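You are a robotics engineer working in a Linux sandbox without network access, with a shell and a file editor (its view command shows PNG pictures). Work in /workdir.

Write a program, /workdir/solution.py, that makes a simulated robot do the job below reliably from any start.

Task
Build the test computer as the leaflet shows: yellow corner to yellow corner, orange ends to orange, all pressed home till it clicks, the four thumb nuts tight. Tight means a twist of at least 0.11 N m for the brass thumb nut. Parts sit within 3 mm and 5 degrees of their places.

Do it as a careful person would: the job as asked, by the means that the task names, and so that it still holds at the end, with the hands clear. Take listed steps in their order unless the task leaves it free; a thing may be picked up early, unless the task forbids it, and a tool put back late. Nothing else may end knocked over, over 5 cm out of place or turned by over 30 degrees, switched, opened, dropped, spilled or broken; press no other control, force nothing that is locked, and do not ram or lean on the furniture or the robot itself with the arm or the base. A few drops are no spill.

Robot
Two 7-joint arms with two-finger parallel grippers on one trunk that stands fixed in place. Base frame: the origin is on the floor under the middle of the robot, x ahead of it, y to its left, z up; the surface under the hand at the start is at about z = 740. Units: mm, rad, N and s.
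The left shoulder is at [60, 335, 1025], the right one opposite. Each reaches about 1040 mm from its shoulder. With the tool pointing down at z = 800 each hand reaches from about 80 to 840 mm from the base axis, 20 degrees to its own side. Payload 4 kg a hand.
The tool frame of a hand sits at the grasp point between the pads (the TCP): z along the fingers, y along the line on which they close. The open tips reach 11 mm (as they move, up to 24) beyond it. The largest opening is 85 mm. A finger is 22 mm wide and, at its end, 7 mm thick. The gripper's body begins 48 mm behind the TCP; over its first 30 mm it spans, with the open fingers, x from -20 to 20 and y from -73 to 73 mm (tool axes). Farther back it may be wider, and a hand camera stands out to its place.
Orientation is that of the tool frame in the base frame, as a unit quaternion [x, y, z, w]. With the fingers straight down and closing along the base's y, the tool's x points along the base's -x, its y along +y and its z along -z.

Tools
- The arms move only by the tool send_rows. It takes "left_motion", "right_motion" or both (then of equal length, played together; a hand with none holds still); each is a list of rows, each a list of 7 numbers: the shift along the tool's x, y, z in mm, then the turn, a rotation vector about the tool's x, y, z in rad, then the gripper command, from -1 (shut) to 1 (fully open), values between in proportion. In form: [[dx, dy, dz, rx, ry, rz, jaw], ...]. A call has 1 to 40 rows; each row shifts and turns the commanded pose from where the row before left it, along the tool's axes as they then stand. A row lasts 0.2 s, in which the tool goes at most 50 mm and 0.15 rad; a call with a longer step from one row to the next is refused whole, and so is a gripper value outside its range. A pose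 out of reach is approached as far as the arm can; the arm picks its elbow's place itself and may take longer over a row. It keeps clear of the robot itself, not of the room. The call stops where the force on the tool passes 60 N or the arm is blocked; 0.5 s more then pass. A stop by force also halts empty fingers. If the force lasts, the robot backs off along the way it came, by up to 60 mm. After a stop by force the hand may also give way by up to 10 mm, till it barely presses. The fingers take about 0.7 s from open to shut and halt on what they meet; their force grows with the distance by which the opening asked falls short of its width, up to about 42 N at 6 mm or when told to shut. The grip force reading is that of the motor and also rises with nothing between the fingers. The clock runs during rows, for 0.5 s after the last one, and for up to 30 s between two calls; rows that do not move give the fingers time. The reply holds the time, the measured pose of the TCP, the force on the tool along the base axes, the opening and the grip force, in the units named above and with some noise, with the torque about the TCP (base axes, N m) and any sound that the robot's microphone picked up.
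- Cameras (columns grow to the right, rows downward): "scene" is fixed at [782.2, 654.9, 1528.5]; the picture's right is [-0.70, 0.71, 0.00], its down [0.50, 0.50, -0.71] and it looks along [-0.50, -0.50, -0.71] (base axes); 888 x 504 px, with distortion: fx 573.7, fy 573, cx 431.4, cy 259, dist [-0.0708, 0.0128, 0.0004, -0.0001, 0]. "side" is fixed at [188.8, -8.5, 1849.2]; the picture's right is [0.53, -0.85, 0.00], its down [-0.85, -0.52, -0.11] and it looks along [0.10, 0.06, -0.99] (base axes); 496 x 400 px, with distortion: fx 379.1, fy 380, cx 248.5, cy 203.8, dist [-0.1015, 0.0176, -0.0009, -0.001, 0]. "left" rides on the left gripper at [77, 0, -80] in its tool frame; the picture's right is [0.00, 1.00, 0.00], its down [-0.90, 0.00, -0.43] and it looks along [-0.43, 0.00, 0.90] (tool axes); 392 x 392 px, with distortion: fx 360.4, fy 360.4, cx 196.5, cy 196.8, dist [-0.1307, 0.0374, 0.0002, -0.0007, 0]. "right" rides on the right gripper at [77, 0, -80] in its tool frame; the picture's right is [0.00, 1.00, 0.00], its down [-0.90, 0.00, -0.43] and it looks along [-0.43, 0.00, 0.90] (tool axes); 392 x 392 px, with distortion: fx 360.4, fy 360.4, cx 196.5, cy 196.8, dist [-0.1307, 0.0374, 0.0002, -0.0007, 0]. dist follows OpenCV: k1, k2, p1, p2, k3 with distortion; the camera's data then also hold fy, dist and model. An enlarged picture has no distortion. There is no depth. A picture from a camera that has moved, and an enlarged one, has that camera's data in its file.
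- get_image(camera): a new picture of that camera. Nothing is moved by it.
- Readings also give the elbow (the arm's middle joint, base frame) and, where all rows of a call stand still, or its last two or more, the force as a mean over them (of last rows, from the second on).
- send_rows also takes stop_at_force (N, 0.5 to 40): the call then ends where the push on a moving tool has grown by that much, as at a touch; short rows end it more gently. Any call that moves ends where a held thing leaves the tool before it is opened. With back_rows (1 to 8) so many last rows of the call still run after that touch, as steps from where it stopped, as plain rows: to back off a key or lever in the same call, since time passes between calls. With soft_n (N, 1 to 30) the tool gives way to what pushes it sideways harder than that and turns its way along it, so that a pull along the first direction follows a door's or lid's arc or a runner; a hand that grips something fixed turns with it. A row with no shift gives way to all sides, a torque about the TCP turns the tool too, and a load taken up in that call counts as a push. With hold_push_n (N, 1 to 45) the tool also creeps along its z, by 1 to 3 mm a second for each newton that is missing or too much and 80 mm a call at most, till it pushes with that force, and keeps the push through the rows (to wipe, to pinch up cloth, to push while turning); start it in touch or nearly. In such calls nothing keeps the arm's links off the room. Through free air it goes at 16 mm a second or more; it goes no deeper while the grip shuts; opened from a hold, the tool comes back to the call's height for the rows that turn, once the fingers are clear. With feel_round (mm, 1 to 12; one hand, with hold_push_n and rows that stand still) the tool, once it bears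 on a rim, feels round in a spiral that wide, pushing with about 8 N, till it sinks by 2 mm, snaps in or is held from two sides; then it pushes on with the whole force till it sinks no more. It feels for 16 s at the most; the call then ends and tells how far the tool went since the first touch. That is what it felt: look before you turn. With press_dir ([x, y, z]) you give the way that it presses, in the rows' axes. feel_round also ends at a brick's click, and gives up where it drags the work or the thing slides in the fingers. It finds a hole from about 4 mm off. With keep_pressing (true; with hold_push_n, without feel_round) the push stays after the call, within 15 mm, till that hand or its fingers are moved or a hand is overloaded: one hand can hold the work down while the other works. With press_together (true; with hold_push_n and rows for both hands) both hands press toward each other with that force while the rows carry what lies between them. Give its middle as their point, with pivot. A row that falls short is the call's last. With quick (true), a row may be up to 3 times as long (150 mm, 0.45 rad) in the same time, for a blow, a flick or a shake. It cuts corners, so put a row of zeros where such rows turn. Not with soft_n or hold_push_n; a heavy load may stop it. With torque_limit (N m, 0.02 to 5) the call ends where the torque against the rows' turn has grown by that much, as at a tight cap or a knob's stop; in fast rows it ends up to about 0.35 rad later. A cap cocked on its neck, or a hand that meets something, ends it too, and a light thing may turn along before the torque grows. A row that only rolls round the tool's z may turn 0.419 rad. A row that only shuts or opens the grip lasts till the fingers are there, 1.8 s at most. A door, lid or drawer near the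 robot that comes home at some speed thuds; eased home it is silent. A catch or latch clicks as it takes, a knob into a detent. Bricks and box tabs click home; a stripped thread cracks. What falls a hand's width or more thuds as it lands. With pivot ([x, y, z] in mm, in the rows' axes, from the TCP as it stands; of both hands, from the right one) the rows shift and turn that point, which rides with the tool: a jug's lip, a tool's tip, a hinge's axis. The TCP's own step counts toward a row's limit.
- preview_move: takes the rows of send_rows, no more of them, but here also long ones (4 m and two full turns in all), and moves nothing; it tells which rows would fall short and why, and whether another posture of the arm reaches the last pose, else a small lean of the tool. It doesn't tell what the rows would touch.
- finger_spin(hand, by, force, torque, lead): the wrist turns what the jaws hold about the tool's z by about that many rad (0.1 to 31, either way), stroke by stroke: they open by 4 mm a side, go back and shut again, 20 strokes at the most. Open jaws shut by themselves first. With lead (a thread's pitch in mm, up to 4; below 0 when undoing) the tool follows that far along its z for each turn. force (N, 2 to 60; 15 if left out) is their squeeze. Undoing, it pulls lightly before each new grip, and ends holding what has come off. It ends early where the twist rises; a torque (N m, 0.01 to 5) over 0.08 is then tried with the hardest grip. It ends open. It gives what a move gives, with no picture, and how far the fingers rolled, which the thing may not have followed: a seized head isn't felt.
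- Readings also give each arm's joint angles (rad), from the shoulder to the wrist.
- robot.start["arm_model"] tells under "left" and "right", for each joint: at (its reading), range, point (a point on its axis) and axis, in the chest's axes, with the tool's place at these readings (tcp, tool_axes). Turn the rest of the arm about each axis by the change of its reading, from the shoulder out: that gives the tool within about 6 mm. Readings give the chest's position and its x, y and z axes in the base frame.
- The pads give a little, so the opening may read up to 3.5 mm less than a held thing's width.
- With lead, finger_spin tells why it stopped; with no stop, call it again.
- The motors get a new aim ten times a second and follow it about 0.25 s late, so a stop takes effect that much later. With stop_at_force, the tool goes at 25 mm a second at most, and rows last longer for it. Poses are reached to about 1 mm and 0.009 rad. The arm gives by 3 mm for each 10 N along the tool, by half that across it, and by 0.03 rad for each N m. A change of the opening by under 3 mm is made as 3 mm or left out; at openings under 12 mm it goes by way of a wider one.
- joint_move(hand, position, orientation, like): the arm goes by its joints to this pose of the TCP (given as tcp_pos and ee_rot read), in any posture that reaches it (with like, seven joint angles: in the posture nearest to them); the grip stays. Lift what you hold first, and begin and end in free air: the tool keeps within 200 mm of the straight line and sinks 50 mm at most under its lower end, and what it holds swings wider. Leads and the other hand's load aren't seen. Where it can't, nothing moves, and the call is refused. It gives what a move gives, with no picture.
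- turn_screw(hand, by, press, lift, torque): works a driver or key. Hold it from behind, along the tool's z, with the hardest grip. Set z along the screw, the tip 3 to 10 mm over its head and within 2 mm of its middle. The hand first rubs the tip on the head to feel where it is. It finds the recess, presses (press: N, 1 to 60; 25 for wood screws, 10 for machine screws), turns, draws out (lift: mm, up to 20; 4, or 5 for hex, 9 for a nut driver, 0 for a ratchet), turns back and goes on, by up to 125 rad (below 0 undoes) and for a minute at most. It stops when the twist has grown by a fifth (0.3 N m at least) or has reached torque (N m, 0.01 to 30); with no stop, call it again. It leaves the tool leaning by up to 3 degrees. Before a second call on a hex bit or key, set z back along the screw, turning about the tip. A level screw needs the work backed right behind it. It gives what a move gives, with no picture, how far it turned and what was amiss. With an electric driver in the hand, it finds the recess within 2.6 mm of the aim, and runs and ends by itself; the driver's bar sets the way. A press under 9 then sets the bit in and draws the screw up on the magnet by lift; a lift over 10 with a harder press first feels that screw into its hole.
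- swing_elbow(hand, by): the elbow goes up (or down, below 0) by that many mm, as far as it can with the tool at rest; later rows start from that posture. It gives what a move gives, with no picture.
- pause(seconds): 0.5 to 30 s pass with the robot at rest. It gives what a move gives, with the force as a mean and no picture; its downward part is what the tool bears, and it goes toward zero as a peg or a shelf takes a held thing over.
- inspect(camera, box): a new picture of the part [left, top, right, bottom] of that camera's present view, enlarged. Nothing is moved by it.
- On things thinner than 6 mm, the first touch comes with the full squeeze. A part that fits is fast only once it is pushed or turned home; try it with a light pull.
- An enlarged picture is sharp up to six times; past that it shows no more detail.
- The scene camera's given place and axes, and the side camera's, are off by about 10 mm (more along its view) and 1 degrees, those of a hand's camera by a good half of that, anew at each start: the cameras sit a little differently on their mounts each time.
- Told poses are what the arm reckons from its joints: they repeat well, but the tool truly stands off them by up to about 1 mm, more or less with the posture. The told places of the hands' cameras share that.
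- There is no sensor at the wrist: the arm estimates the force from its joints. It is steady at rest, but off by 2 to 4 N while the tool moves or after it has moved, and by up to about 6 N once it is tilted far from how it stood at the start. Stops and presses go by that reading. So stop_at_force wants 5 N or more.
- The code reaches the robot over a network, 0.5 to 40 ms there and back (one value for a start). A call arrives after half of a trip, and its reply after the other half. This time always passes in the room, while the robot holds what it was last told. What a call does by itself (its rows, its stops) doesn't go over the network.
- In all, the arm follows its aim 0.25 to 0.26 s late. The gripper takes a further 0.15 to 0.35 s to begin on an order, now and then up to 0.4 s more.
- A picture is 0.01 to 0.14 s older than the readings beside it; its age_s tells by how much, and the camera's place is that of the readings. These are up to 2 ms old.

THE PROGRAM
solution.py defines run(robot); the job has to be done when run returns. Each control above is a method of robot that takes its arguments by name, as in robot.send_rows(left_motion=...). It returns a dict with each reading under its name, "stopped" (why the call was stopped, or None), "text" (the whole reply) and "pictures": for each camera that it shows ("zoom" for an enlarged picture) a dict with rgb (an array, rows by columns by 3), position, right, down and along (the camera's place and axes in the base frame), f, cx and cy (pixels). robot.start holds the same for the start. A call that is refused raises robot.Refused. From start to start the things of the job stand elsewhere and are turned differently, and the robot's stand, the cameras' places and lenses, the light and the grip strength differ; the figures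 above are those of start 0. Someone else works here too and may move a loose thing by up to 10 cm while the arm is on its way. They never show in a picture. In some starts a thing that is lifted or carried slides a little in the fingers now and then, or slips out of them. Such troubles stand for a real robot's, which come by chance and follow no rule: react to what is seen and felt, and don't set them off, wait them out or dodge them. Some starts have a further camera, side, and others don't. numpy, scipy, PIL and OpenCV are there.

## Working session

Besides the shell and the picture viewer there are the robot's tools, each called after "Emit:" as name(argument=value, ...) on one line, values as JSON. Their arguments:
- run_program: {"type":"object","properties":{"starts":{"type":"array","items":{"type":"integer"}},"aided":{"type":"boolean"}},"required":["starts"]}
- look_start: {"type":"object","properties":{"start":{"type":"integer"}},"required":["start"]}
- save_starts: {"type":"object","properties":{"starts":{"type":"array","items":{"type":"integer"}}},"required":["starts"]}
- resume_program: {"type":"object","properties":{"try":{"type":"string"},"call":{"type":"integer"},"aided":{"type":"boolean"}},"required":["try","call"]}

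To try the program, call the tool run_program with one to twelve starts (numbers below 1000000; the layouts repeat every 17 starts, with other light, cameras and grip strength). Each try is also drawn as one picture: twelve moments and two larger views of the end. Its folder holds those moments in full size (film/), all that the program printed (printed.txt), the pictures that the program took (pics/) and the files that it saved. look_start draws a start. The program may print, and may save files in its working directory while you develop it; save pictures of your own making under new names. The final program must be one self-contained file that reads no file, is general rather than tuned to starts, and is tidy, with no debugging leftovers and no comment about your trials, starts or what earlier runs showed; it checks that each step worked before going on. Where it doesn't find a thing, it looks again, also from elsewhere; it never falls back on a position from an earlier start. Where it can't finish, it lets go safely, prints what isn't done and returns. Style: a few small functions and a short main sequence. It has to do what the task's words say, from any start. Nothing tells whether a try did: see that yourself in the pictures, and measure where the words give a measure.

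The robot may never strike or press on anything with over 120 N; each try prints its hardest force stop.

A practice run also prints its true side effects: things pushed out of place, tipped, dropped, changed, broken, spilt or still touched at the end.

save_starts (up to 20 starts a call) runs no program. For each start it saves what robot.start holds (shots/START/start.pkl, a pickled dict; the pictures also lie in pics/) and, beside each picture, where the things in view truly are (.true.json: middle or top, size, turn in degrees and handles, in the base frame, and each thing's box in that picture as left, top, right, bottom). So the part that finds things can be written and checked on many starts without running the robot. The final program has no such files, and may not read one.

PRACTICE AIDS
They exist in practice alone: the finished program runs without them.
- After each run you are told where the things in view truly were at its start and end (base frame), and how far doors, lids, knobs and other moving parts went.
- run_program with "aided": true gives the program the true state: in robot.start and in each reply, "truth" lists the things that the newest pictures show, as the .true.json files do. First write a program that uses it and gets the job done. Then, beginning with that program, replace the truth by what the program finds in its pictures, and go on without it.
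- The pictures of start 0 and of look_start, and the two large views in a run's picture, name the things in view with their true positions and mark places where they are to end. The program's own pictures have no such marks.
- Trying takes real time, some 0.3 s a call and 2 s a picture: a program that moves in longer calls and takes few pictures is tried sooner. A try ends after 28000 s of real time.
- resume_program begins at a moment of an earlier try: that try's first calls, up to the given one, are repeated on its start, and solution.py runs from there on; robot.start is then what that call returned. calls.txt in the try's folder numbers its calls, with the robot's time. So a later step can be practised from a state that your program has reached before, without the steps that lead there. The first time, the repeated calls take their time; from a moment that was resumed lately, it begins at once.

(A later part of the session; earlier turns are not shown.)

View /workdir/w/a.png

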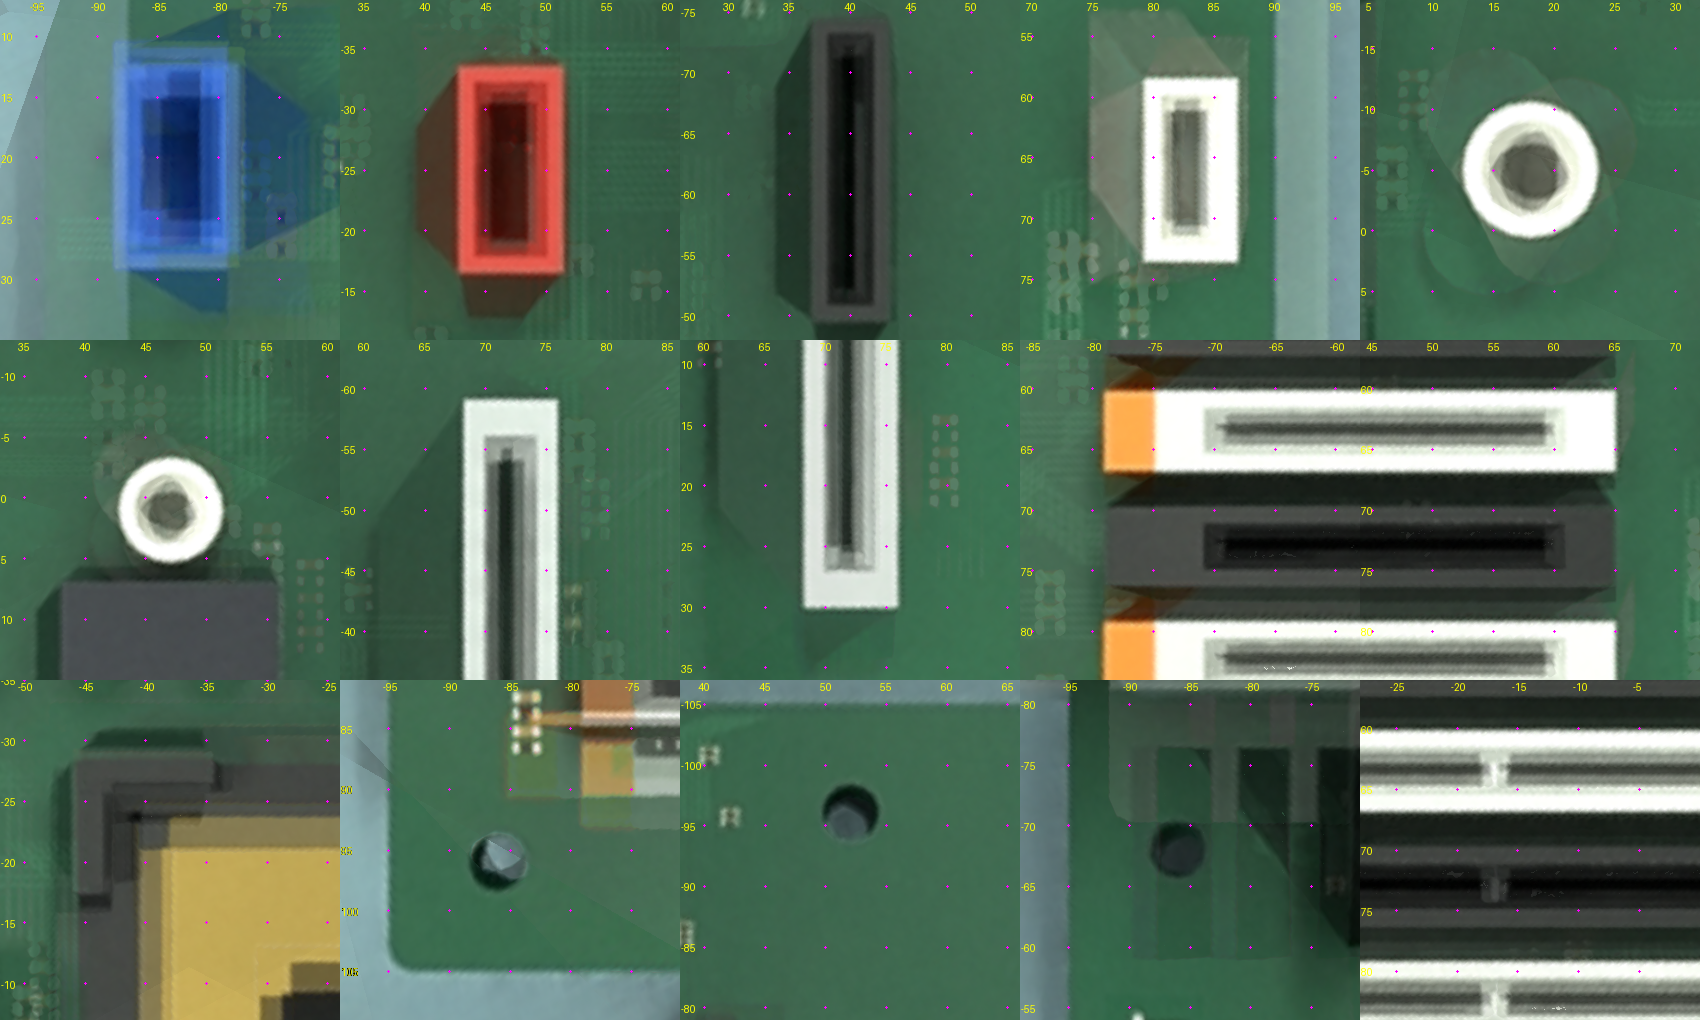

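```bash
cd /workdir; ls; ls w w/src runs
```

```text
__pycache__
pics
runs
shots
solution.py
start0
w
runs:
002_start0
003_start0
004_start0
005_start0
006_start0
007_start0
007_start11
007_start3
008_start0
008_start11

w:
a.png
b.png
board.pkl
build.sh
dev.py
e1.py
lib0.py
mont.py
mountL0.npy
mount_008_start0_L.npy
mount_008_start11_L.npy
sc0.png
sc1.png
sc2.png
sc3.png
src
t1.py
t2.py
t3.py
tools.py
tr.py

w/src:
a_geometry.py
c_vision.py
d_arm.py
```

```bash
cd /workdir; cat w/src/a_geometry.py w/src/c_vision.py
```

```text
import functools
import itertools

import cv2
import numpy as np
from scipy.spatial.transform import Rotation


class Trouble(Exception):
    """A step did not come out as it should."""


# ---------------------------------------------------------------- poses (4 x 4 matrices, mm)

def shift(x=0.0, y=0.0, z=0.0):
    T = np.eye(4)
    T[:3, 3] = x, y, z
    return T


def twist(v):
    """The pose with shift v[:3] and rotation vector v[3:]."""
    T = shift(*v[:3])
    T[:3, :3] = cv2.Rodrigues(np.array(v[3:6], float))[0]
    return T


def untwist(T):
    return np.r_[T[:3, 3], Rotation.from_matrix(T[:3, :3]).as_rotvec()]


def turn(axis, degrees):
    return twist(np.radians(degrees) * np.eye(6)[3 + "xyz".index(axis)])


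def inv(T):
    back = np.eye(4)
    back[:3, :3] = T[:3, :3].T
    back[:3, 3] = -T[:3, 3] @ T[:3, :3]
    return back


def carry(T, points):
    return np.asarray(points, float) @ T[:3, :3].T + T[:3, 3]


def apart(A, B):
    """Distance (mm) and angle (degrees) between two poses."""
    v = untwist(inv(A) @ B)
    return np.linalg.norm(v[:3]), np.degrees(np.linalg.norm(v[3:]))


def unit(v):
    return v / np.maximum(np.linalg.norm(v, axis=-1, keepdims=True), 1e-9)


DOWN = turn("y", 180)


# ---------------------------------------------------------------- solids made of boxes and upright rods

def box(x, y, z):
    """A box; each extent is a (from, to) pair, or a width centred on zero."""
    lo, hi = np.array([e if isinstance(e, tuple) else (-e / 2, e / 2) for e in (x, y, z)], float).T
    return np.r_[(lo + hi) / 2, np.abs(hi - lo) / 2, 0]


def block(x, y, dx, dy, z):
    return box((x - dx / 2, x + dx / 2), (y - dy / 2, y + dy / 2), z)


def rod(x, y, diameter, z):
    return np.r_[block(x, y, diameter, diameter, z)[:6], 1]


CORNERS = np.array(list(itertools.product((-1, 1), repeat=3)), float)


class Solid:
    """Pieces fill space; marks only add edges to be seen, such as prints and the mouths of slots."""

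    def __init__(self, pieces, marks=(), spacing=1.0):
        self.pieces, self.drawn, self.spacing = np.array(pieces), np.array([*pieces, *marks]), spacing
        self.corners = (self.pieces[:, None, :3] + CORNERS * self.pieces[:, None, 3:6]).reshape(-1, 3)
        self.middle = (self.corners.min(0) + self.corners.max(0)) / 2
        self.radius = np.linalg.norm(self.corners - self.middle, axis=1).max()

    def edges(self):
        """Rows of piece number, place in the piece (-1..1), direction, and side for a rod's flank."""
        rows = []
        for k, piece in enumerate(self.drawn):
            half = piece[3:6]
            ends = [(-1, 1) if h else (1,) for h in half]
            if piece[6]:
                rim = np.pi * self.spread(np.pi * half[0])
                rows += [(k, np.cos(a), np.sin(a), z, -np.sin(a), np.cos(a), 0, 0) for z in ends[2] for a in rim]
                rows += [(k, 0, 0, z, 0, 0, 1, side) for side in (-1, 1) for z in self.spread(half[2])]
                continue
            for axis in range(3):
                places = itertools.product(*[self.spread(half[i]) if i == axis else ends[i] for i in range(3)])
                rows += [(k, *place, *np.eye(3)[axis], 0) for place in places]
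        return np.array(rows)

    def spread(self, half):
        n = round(2 * half / self.spacing)
        return (np.arange(n) + 0.5) * 2 / max(n, 1) - 1

    def edge_points(self, rows, eye):
        """Where these edge rows lie as seen from the eye, or from each of several eyes."""
        piece = self.drawn[rows[:, 0].astype(int)]
        way = eye[..., None, :2] - piece[:, :2]
        flank = np.arccos(np.minimum(1, piece[:, 3] / (np.linalg.norm(way, axis=-1) + 1e-6)))
        a = np.arctan2(way[..., 1], way[..., 0]) + rows[:, 7] * flank
        return piece[:, :3] + piece[:, 3:6] * (rows[:, 1:4] + np.stack([np.cos(a), np.sin(a), 0 * a], -1) * np.abs(rows[:, 7:]))

    def hides(self, points, eye, grow=-0.03):
        """Which points have a piece between them and the eye."""
        points, way = (np.moveaxis(a, -1, 0).astype(np.float32) for a in (points, eye - points + 1e-5))
        hidden = np.zeros(points.shape[1:], bool)
        for piece in self.pieces.astype(np.float32):
            start, half = [p - c for p, c in zip(points, piece)], piece[3:6] + np.float32(grow)
            spans = [(-s / w, h / np.abs(w)) for s, w, h in zip(start, way, half)]
            if piece[6]:
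                a = way[0] ** 2 + way[1] ** 2
                square = half[0] ** 2 * a - (start[0] * way[1] - start[1] * way[0]) ** 2
                spans[:2] = [(-(start[0] * way[0] + start[1] * way[1]) / a, np.sign(square) * np.sqrt(np.abs(square)) / a)]
            enter = functools.reduce(np.maximum, [mid - reach for mid, reach in spans], 0)
            hidden |= enter < functools.reduce(np.minimum, [mid + reach for mid, reach in spans], 1)
        return hidden

    def at(self, T):
        """The pieces as rows of middle, half sizes and axes, in the frame that T leads to."""
        return np.c_[carry(T, self.pieces[:, :3]), self.pieces[:, 3:6], np.tile(T[:3, :3].T.ravel(), (len(self.pieces), 1))]


def gaps(first, second):
    """For each box of first, its least gap to the boxes of second (separating axes)."""
    between = second[None, :, :3] - first[:, None, :3]
    size = np.linalg.norm(first[:, 3:6], axis=1)[:, None] + np.linalg.norm(second[:, 3:6], axis=1)
    gap = np.linalg.norm(between, axis=2) - size
    i, j = np.nonzero(gap < 30)
    A, B = first[i, 6:].reshape(-1, 3, 3), second[j, 6:].reshape(-1, 3, 3)
    axes = unit(np.concatenate([A, B, np.cross(A[:, :, None], B[:, None] + 1e-5).reshape(-1, 9, 3)], axis=1))
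    spans = np.abs(axes @ A.transpose(0, 2, 1)) @ first[i, 3:6, None] + np.abs(axes @ B.transpose(0, 2, 1)) @ second[j, 3:6, None]
    gap[i, j] = (np.abs(axes @ between[i, j, :, None]) - spans).max(axis=(1, 2), initial=-np.inf)
    return gap.min(axis=1, initial=np.inf)


# ---------------------------------------------------------------- pictures

class View:
    """An enlarged picture with the true pose of its camera."""

    def __init__(self, picture, pose, screens=()):
        self.rgb, self.pose, self.screens = picture["rgb"], pose, list(screens)
        self.f, self.centre = picture["f"], np.array([picture["cx"], picture["cy"]]) - 0.5
        self.size = np.array(self.rgb.shape[1::-1])
        self.smooth = cv2.GaussianBlur(self.rgb.astype(np.float32), (0, 0), 0.9)
        self.slopes = [cv2.Sobel(self.smooth, -1, *d, scale=1 / 8) for d in ((1, 0), (0, 1))]

    def project(self, points):
        c = carry(inv(self.pose), points)
        return self.centre + self.f * c[..., :2] / np.maximum(c[..., 2:], 1.0)

    def inside(self, pixels, rim=3):
        return np.all((pixels > rim) & (pixels < self.size - 1 - rim), axis=-1)

    def on_level(self, pixels, z):
        """Where the rays through these pixels meet the height z."""
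        flat = (np.asarray(pixels) - self.centre) / self.f
        ray = np.concatenate([flat, flat[..., :1] * 0 + 1], axis=-1) @ self.pose[:3, :3].T
        return self.pose[:3, 3] + ray * (z - self.pose[2, 3]) / ray[..., 2:]

    def shows(self, points):
        """Which points are in the picture and not behind one of the known things."""
        shown = self.inside(self.project(points))
        for solid, T in self.screens:
            back = inv(T)
            shown[shown] = ~solid.hides(carry(back, points[shown]), carry(back, self.pose[:3, 3]), 0.15)
        return shown

    def visible_edges(self, solid, T):
        eye = carry(inv(T), self.pose[:3, 3])
        points = solid.edge_points(solid.edges, eye)
        shown = self.shows(carry(T, points))
        shown[shown] = ~solid.hides(points[shown], eye)
        return solid.edges[shown]

    def trace(self, solid, T, rows):
        """The points of these edge rows, their pixels and their normals in the picture."""
        points = carry(T, solid.edge_points(rows, carry(inv(T), self.pose[:3, 3])))
        pixels = self.project(points)
        along = unit(self.project(points + 0.1 * rows[:, 4:7] @ T[:3, :3].T) - pixels)
        return points, pixels, along[:, ::-1] * (1, -1)

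    def contrast(self, pixels, normals):
        """The slope of colour across the given normals, less that along the edges."""
        gx, gy = (sample(s, pixels) for s in self.slopes)
        nx, ny = normals[..., :1], normals[..., 1:]
        across, along = (np.sqrt(((gx * a + gy * b) ** 2).sum(-1)) for a, b in ((nx, ny), (ny, -nx)))
        return np.maximum(across - along, 0)

    def nearest_edges(self, pixels, normals, reach):
        """Per pixel, how far along its normal the likeliest edge lies, and how distinct that is."""
        steps = np.arange(-int(reach) - 2, int(reach) + 3, dtype=np.float32)
        c = self.contrast(pixels[:, None] + steps[:, None] * normals[:, None], normals[:, None])
        before, here, after = c[:, :-2], c[:, 1:-1], c[:, 2:]
        distinct = here / (here + FAINT) * ((here >= before) & (here > after))
        best = (distinct * np.exp(-(steps[1:-1] / reach) ** 2)).argmax(1)
        before, here, after, distinct = (a[np.arange(len(c)), best] for a in (before, here, after, distinct))
        return steps[1:-1][best] + np.clip((after - before) / (4 * here - 2 * before - 2 * after + 1e-6), -1, 1), distinct


FAINT = 4.0


def sample(image, pixels):
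    grid = np.asarray(pixels, np.float32).reshape(len(pixels), -1, 2)
    return cv2.remap(image, grid, None, cv2.INTER_LINEAR).reshape(*pixels.shape[:-1], *image.shape[2:])


def fit(solid, T, views, reach, loose=(20, 20, 20, 30, 30, 30), slack=0.02, rounds=8):
    """Pull the pose T until the solid's edges lie on those in the views; give it with the share of edges met.

    Edges are first sought within reach mm. The pose may leave T by about loose (mm and degrees, in its own
    axes), and each camera may be about slack mm beside its place.
    """
    first, offsets = T @ shift(*solid.middle), np.zeros((len(views), 2))
    stiff = np.r_[1 / np.square(np.r_[loose[:3], np.radians(loose[3:])]), np.full(offsets.size, slack ** -2.0)]
    met = np.zeros(2)
    for count, left in enumerate(np.linspace(1, 0, rounds)):
        if count % 4 == 0:
            edges = [view.visible_edges(solid, T) for view in views]
        centre = T @ shift(*solid.middle)
        H, g = np.diag(stiff), -stiff * np.r_[untwist(inv(first) @ centre), offsets.ravel()]
        met = np.zeros(2)
        for k, view in enumerate(views):
            if len(edges[k]) < 5:
                continue
            points, pixels, normals = view.trace(solid, T, edges[k])
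            ray = carry(inv(view.pose), points)
            scale = view.f / ray[:, 2].mean()
            window = 1.5 * max(reach * scale / 1.5, 1) ** left
            miss, distinct = view.nearest_edges(pixels + offsets[k] * scale, normals, window)
            pull = np.c_[normals, -(normals * ray[:, :2]).sum(1) / ray[:, 2]] * view.f / ray[:, 2:]
            pull = pull @ view.pose[:3, :3].T @ T[:3, :3]
            J = np.zeros((len(points), len(g)))
            J[:, :6] = np.c_[pull, np.cross(carry(inv(centre), points), pull)]
            J[:, 6 + 2 * k:8 + 2 * k] = normals * scale
            weight = distinct ** 2 / (1 + (2 * miss / window) ** 2) / (window ** 2 * 4)
            H, g = H + J.T @ (J * weight[:, None]), g + J.T @ (weight * miss)
            met += (distinct * np.exp(-(miss / max(1.5, 0.15 * scale)) ** 2)).sum(), len(points)
        step = np.linalg.solve(H, g)
        T, offsets = centre @ twist(step) @ shift(*-solid.middle), offsets + step[6:].reshape(-1, 2)
    return T, met[0] / max(met[1], 30)


def match_table(view, solid, poses, cell, span):
    """For each pose, how well its edges match the picture when shifted by up to span cells of so many mm."""
    middle = carry(poses[0], solid.middle)
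    size = cell * view.f / carry(inv(view.pose), middle)[2]
    kernel, pad = np.ones((int(size) // 2 * 2 + 1,) * 2, np.uint8), 2 * span + 1
    maps = []
    for a in np.arange(8) * np.pi / 8:
        across, along = (np.linalg.norm(view.slopes[0] * np.cos(b) + view.slopes[1] * np.sin(b), axis=2) for b in (a, a + np.pi / 2))
        strength = np.maximum(across - 1.5 * along, 0).astype(np.float32)
        spread = cv2.GaussianBlur(cv2.dilate(strength / (strength + 2 * FAINT), kernel), (0, 0), size / 2.5)
        maps.append(np.pad(cv2.resize(spread * 255, None, fx=1 / size, fy=1 / size, interpolation=cv2.INTER_AREA), pad).astype(np.uint8))
    windows = np.lib.stride_tricks.sliding_window_view(np.array(maps), (pad, pad), axis=(1, 2))
    rows = solid.edges[np.random.default_rng(0).permutation(len(solid.edges))[:200 if len(poses) > 99 else 2000]]
    R, t = poses[:, :3, :3], poses[:, None, :3, 3]
    eyes = (view.pose[:3, 3] - t) @ R
    points = solid.edge_points(rows, eyes[:, 0])
    shown = ~solid.hides(points, eyes)
    points = points @ R.transpose(0, 2, 1) + t
    shown[shown] = view.shows(points[shown])
    pixels = view.project(points)
    along = view.project(points + 0.1 * rows[:, 4:7] @ R.transpose(0, 2, 1)) - pixels
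    bins = np.round(np.arctan2(along[..., 0], -along[..., 1]) * 8 / np.pi).astype(int) % 8
    x, y = np.moveaxis(((pixels + 0.5) / size).astype(int) + span + 1, -1, 0)
    sums = [windows[bins[i, k], y[i, k], x[i, k]].sum(0) for i, k in enumerate(shown)]
    return np.array(sums) / 255, shown.sum(1), size


def search(solid, poses, views, reach, cell, best=8):
    """The poses, shifted by up to reach (mm in x, y, z), whose edges match the views best; with their scores."""
    poses = np.array(poses)
    moves = np.array(list(itertools.product(*[cell * np.arange(-(r // cell), r // cell + 1) for r in reach])))
    middle, total, count = carry(poses[0], solid.middle), 0, 0
    span = int(np.linalg.norm(moves, axis=1).max() / cell) + 1
    for view in views:
        table, number, size = match_table(view, solid, poses, cell, span)
        x, y = np.clip(np.round((view.project(middle + moves) - view.project(middle)) / size).astype(int) + span, 0, 2 * span).T
        total, count = total + table[:, y, x], count + number
    scores = total / (count[:, None] + 10)
    return [(shift(*moves[scores[i].argmax()]) @ poses[i], scores[i].max()) for i in np.argsort(-scores.max(1))[:best]]
```

```bash
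cd /workdir; cat w/src/d_arm.py w/dev.py w/tools.py w/build.sh
```

```text
# ---------------------------------------------------------------- one arm with its gripper and camera

class Linkage:
    """The kinematics of one arm, in the base frame."""

    def __init__(self, start, side):
        model, chest = start["arm_model"][side], np.array(start["chest position"])
        self.zero, self.limits = np.array(model["at"]), np.array(model["range"])
        self.points, self.axes = np.array(model["point"]) + chest, unit(np.array(model["axis"]))
        self.tool = shift(*(chest + model["tcp"]))
        self.tool[:3, :3] = np.array(model["tool_axes"]).T
        self.shoulder = self.points[1]

    def forward(self, q):
        """The tool's pose, and a point and the direction of each joint's axis."""
        turns = Rotation.from_rotvec(self.axes * (q - self.zero)[:, None]).as_matrix()
        R, t, points, axes = np.eye(3), np.zeros(3), np.zeros((7, 3)), np.zeros((7, 3))
        for i in range(7):
            points[i], axes[i] = R @ self.points[i] + t, R @ self.axes[i]
            R = R @ turns[i]
            t = points[i] - R @ self.points[i]
        T = shift(*t)
        T[:3, :3] = R
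        return T @ self.tool, points, axes

    def solve(self, T):
        """Joint angles with the elbow up that reach T well inside their ranges, or None."""
        wrist = carry(T, (0, 0, -310)) - self.shoulder
        length = np.linalg.norm(wrist)
        if not 255 < length < 722:
            return None
        bend = np.arccos((length ** 2 - 421 ** 2 - 314 ** 2) / (2 * 421 * 314))
        lean = np.arccos(wrist[2] / length) - np.arcsin(314 * np.sin(bend) / length)
        q = np.array([np.arctan2(wrist[1], wrist[0]) * self.axes[0, 2], lean, 0, bend, 0, np.pi - lean - bend, 0])
        for _ in range(25):
            now, points, axes = self.forward(q)
            error = np.r_[(T[:3, 3] - now[:3, 3]) / 300, untwist(T @ inv(now))[3:]]
            if np.abs(error).max() < 1e-3:
                q = (q + np.pi) % (2 * np.pi) - np.pi
                if q[5] < 0:
                    q[4:] = (q[4:] * (1, -1, 1) + (2 * np.pi, np.pi, 2 * np.pi)) % (2 * np.pi) - np.pi
                room = np.minimum(q - self.limits[:, 0], self.limits[:, 1] - q)
                return q if np.all(room > (0.3, 0.2, 0, 0.04, 0.3, 0.1, 0.25)) and q[5] > 0.3 else None
            J = np.delete(np.c_[np.cross(axes, now[:3, 3] - points) / 300, axes], 2, axis=0)
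            step = np.linalg.solve(J @ J.T + 1e-3 * np.eye(6), J @ error)
            q += np.insert(step / max(1, np.abs(step).max()), 2, 0)
        return None


MOUNT = shift(77, 0, -80) @ turn("y", -25.45) @ turn("z", 90)


class Link:
    """The robot with its latest readings."""

    def __init__(self, robot):
        self.robot, self.readings = robot, robot.start

    def act(self, control, **arguments):
        try:
            self.readings = getattr(self.robot, control)(**arguments)
        except self.robot.Refused as refusal:
            raise Trouble(f"{control} was refused: {refusal}")
        return self.readings


class Hand:
    def __init__(self, link, side):
        self.link, self.side = link, side
        self.arm = Linkage(link.readings, side)
        self.lens = link.readings["pictures"][side]
        self.mount, self.opening = MOUNT, 85.0
        self.part = self.grip = None

    def read(self, name):
        return np.array(self.link.readings[f"{self.side}_{name}"], float)

    def tool(self):
        T = shift(*self.read("tcp_pos"))
        T[:3, :3] = Rotation.from_quat(self.read("ee_rot")).as_matrix()
        return T

    def send(self, steps, **options):
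        rows = [[*map(float, step), self.opening / 42.5 - 1] for step in steps]
        return self.link.act("send_rows", **{f"{self.side}_motion": rows}, **options)

    def follow(self, poses, stride=48, rest=1, **options):
        """Move through the poses; gives the last reply."""
        poses, steps = [self.tool(), *poses], []
        for A, B in zip(poses, poses[1:]):
            v = untwist(inv(A) @ B)
            n = int(max(np.linalg.norm(v[:3]) / stride, np.linalg.norm(v[3:]) / 0.145)) + 1
            steps += [np.r_[v[:3] / n @ twist(v * i / n)[:3, :3], v[3:] / n] for i in range(n)]
        steps += [np.zeros(6)] * rest
        for i in range(0, len(steps), 40):
            reply = self.send(steps[i:i + 40], **options)
            if reply["stopped"]:
                break
        return reply

    def way_to(self, T):
        """Tool poses on the way to T, along a straight line in joint angles."""
        q, goal = self.read("joint angles"), self.arm.solve(T)
        if goal is None:
            raise Trouble(f"out of the {self.side} arm's reach")
        fine = [self.arm.forward(q + (goal - q) * s)[0] for s in np.linspace(0, 1, 9)]
        n = int(max(max(d / 46, a / 8) for d, a in map(apart, fine, fine[1:])) * 8) + 1
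        first, last = untwist(inv(fine[0]) @ self.tool()), untwist(inv(fine[-1]) @ T)
        return [self.arm.forward(q + (goal - q) * s)[0] @ twist(first + (last - first) * s) for s in np.linspace(0, 1, n + 1)[1:]]

    def set_jaws(self, opening):
        self.opening = float(np.clip(opening, 0, 85))
        self.send([np.zeros(6)])

    def look(self, point, radius, screens=()):
        """An enlarged picture of a ball round the point."""
        ray = carry(inv(self.tool() @ self.mount), point)
        flat, (k1, k2) = ray[:2] / ray[2], self.lens["dist"][:2]
        square = min(flat @ flat, 1.0)
        centre = self.lens["f"] * flat * (1 + k1 * square + k2 * square ** 2) + (self.lens["cx"], self.lens["cy"])
        size = np.array(self.lens["rgb"].shape[1::-1])
        half = np.clip(self.lens["f"] * radius / ray[2], 32, size.min() / 2)
        centre = np.clip(centre, half, size - half)
        window = [int(round(v)) for v in (*(centre - half), *(centre + half))]
        picture = self.link.robot.inspect(camera=self.side, box=window)["pictures"]["zoom"]
        T = shift(*self.read("tcp_pos"))
        T[:3, :3] = Rotation.from_matrix(np.c_[picture["right"], picture["down"], picture["along"]] @ MOUNT[:3, :3].T).as_matrix()
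        view = View(picture, T @ self.mount, screens)
        view.tool = T
        return view


def viewpoint(point, distance, bearing, slant):
    """The tool pose from which the camera sees the point, looking toward bearing at slant degrees from plumb."""
    return shift(*point) @ turn("z", bearing) @ turn("y", -slant) @ DOWN @ turn("z", 90) @ shift(z=-distance) @ inv(MOUNT)


import pickle, time, os, sys
SHOTS = {}
LOG = open('log.txt', 'w')
def note(*a):
    with np.printoptions(precision=2, suppress=True, linewidth=200):
        print(*a, file=LOG, flush=True)
def keep(name, hand, view):
    SHOTS[name] = dict(rgb=view.rgb, f=view.f, cx=view.centre[0] + .5, cy=view.centre[1] + .5, tool=view.tool, side=hand.side, width=float(hand.read('width')), mount=hand.mount)
    return view
def save():
    pickle.dump(SHOTS, open('shots.pkl', 'wb'))
def dgo(hand, T, safe=900):
    try:
        r = hand.follow(hand.way_to(T), rest=2)
    except Trouble as t:
        note('dgo', t); return False
    note('dgo', hand.side, T[:3, 3], 'err', np.array(apart(T, hand.tool())), r['stopped'], hand.read('joint angles'), r['time_s'])
    return apart(T, hand.tool())[0] < 10
import glob,pickle,sys,os,re,time
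import numpy as np
for _f in sorted(glob.glob('/workdir/w/src/[a-y]_*.py')): exec(compile(open(_f).read(),_f,'exec'))
from PIL import Image,ImageDraw
from scipy.optimize import least_squares
np.set_printoptions(precision=2,suppress=True,linewidth=200)
def load(run): return pickle.load(open(glob.glob(f'/workdir/runs/{run}')[0]+'/shots.pkl','rb'))
def mkview(p,mount=None,screens=()):
    v=View(p,p['tool']@(p['mount'] if mount is None else mount),screens); v.tool=p['tool']; return v
def mont(ims,cols,out='/workdir/w/a.png',names=None,scale=1):
    w=max(i.shape[1] for i in ims);h=max(i.shape[0] for i in ims)
    W=Image.new('RGB',(w*cols,h*((len(ims)+cols-1)//cols)))
    for k,i in enumerate(ims):
        im=Image.fromarray(np.ascontiguousarray(i))
        if names: ImageDraw.Draw(im).text((3,3),names[k],fill=(255,0,255))
        W.paste(im,((k%cols)*w,(k//cols)*h))
    if scale!=1: W=W.resize((int(W.width*scale),int(W.height*scale)),Image.LANCZOS)
    W.save(out)
def overlay(v,things,k=1,gain=1):
    im=cv2.resize(np.clip(v.rgb.astype(float)*gain,0,255).astype(np.uint8),None,fx=k,fy=k,interpolation=cv2.INTER_CUBIC)
    for j,(s,T) in enumerate(things):
        for u in v.trace(s,T,v.visible_edges(s,T))[1]:
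            x,y=np.round((u+.5)*k-.5).astype(int); im[y:y+1+(k>1),x:x+1+(k>1)]=[(255,0,255),(0,255,0),(0,255,255)][j%3]
    return im
def ortho(views,T,ar,br,res,tick=10,gain=1):
    "plane z=0 of frame T; image columns = frame x (ar), rows = frame y (br)"
    a=np.arange(*ar,res);b=np.arange(*br,res);A,B=np.meshgrid(a,b);P=carry(T,np.stack([A,B,A*0],-1))
    im=np.zeros(A.shape+(3,),np.uint8);best=np.full(A.shape,-1e9)
    for v in views:
        u=v.project(P);q=np.where(v.inside(u,1),-np.abs(u-v.size/2).max(-1),-2e9);m=q>best
        im[m]=sample(np.clip(v.rgb*float(gain),0,255).astype(np.uint8),u)[m];best=np.maximum(best,q)
    im=Image.fromarray(im);d=ImageDraw.Draw(im)
    xs=np.arange(np.ceil(ar[0]/tick)*tick,ar[1],tick);ys=np.arange(np.ceil(br[0]/tick)*tick,br[1],tick)
    for x in xs:
        d.text(((x-ar[0])/res-6,1),'%g'%x,fill=(255,255,0))
        for y in ys: d.rectangle([(x-ar[0])/res,(y-br[0])/res]*2,fill=(255,0,255)); d.point([((x-ar[0])/res+i,(y-br[0])/res+j) for i,j in((1,0),(-1,0),(0,1),(0,-1))],fill=(255,0,255))
    for y in ys: d.text((1,(y-br[0])/res-5),'%g'%y,fill=(255,255,0))
    return np.array(im)
def refine(solid,groups,fixed=(),reaches=(1.5,1,.7,.5,.4,.3,.25,.2,.2),sig=1.0,freeT=True,sigT=(3,.02),flat=True):
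    """groups: list of [T, views]; refine piece params (lo/hi faces) and per-group poses. returns solid, sd"""
    P=solid.drawn.copy();n=len(P);npc=len(solid.pieces);P0=P.copy()
    # params per piece: centre(3), half(3)
    for reach in reaches:
        s=Solid(P[:npc],P[npc:],solid.spacing)
        N=6*n+6*len(groups);H=np.zeros((N,N));g=np.zeros(N)
        for gi,(T,views) in enumerate(groups):
            for v in views:
                rows=v.visible_edges(s,T)
                if len(rows)<3: continue
                pts,px,nr=v.trace(s,T,rows);pc=s.drawn[rows[:,0].astype(int)]
                rows=rows.copy();rows[:,1:4]=(carry(inv(T),pts)-pc[:,:3])/np.maximum(pc[:,3:6],1e-6)
                ray=carry(inv(v.pose),pts);sc=v.f/ray[:,2].mean();win=max(reach*sc,1.5)
                miss,d=v.nearest_edges(px,nr,win)
                pull=np.c_[nr,-(nr*ray[:,:2]).sum(1)/ray[:,2]]*v.f/ray[:,2:]@v.pose[:3,:3].T@T[:3,:3]
                J=np.zeros((len(pts),N));k=rows[:,0].astype(int);ar=np.arange(len(pts))
                for a in range(3):
                    J[ar,6*k+a]=pull[:,a]
                    J[ar,6*k+3+np.where((P[k,6]>0)&(a==1),0,a)]+=pull[:,a]*rows[:,1+a]
                J[:,6*n+6*gi:6*n+6*gi+6]=np.c_[pull,np.cross(carry(inv(T),pts),pull)]
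                w=d**2/(1+(2*miss/win)**2)**2/win**2
                H+=J.T@(J*w[:,None]);g+=J.T@(w*miss)
        pr=np.full((n,6),sig**-2.)
        for k in fixed:
            if isinstance(k,tuple): pr[k[0],list(k[1:])]=1e8
            else: pr[k]=1e8
        pr[:,3:][P0[:,3:6]==0]=1e8;pr[P0[:,6]>0,4]=1e8
        pt=np.tile(np.repeat(np.array(sigT)**-2.,3),len(groups))*(1 if freeT else 1e9)
        H+=np.diag(np.r_[pr.ravel(),pt]);dP=(P-P0)[:,:6];dP[P0[:,6]>0,4]=0;g[:6*n]-=(pr*dP).ravel()
        x=np.linalg.solve(H,g)
        P[:,:6]+=x[:6*n].reshape(n,6);P[:,3:6]=np.where(P0[:,3:6]==0,0,np.abs(P[:,3:6]));r=P[:,6]>0;P[r,4]=P[r,3]
        for gi,G in enumerate(groups): G[0]=G[0]@twist(x[6*n+6*gi:][:6])
    sd=np.sqrt(np.diag(np.linalg.inv(H)))[:6*n].reshape(n,6)
    return Solid(P[:npc],P[npc:],solid.spacing),sd
def show(s,sd=None,names=None):
    for k,p in enumerate(s.drawn):
        print('%2d %-8s %s c(%.2f, %.2f) size(%.2f, %.2f) z(%.2f, %.2f)'%(k,names[k] if names else '','rod' if p[6] else 'box',p[0],p[1],2*p[3],2*p[4],p[2]-p[5],p[2]+p[5]),'' if sd is None else 'sd %.2f'%sd[k,:5].max())
def stations(S,prefix,mount=None):
    ks=[k for k in S if re.match(prefix,k)];st=sorted({k.rsplit('_',1)[0] for k in ks})
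    return {s:[mkview(S[k],mount) for k in ks if k.rsplit('_',1)[0]==s] for s in st}
#!/bin/bash
# build.sh exp.py  -> solution.py = src + dev + exp
cd /workdir; cat w/src/[a-y]_*.py w/dev.py $1 > solution.py; python3 -m py_compile solution.py
```

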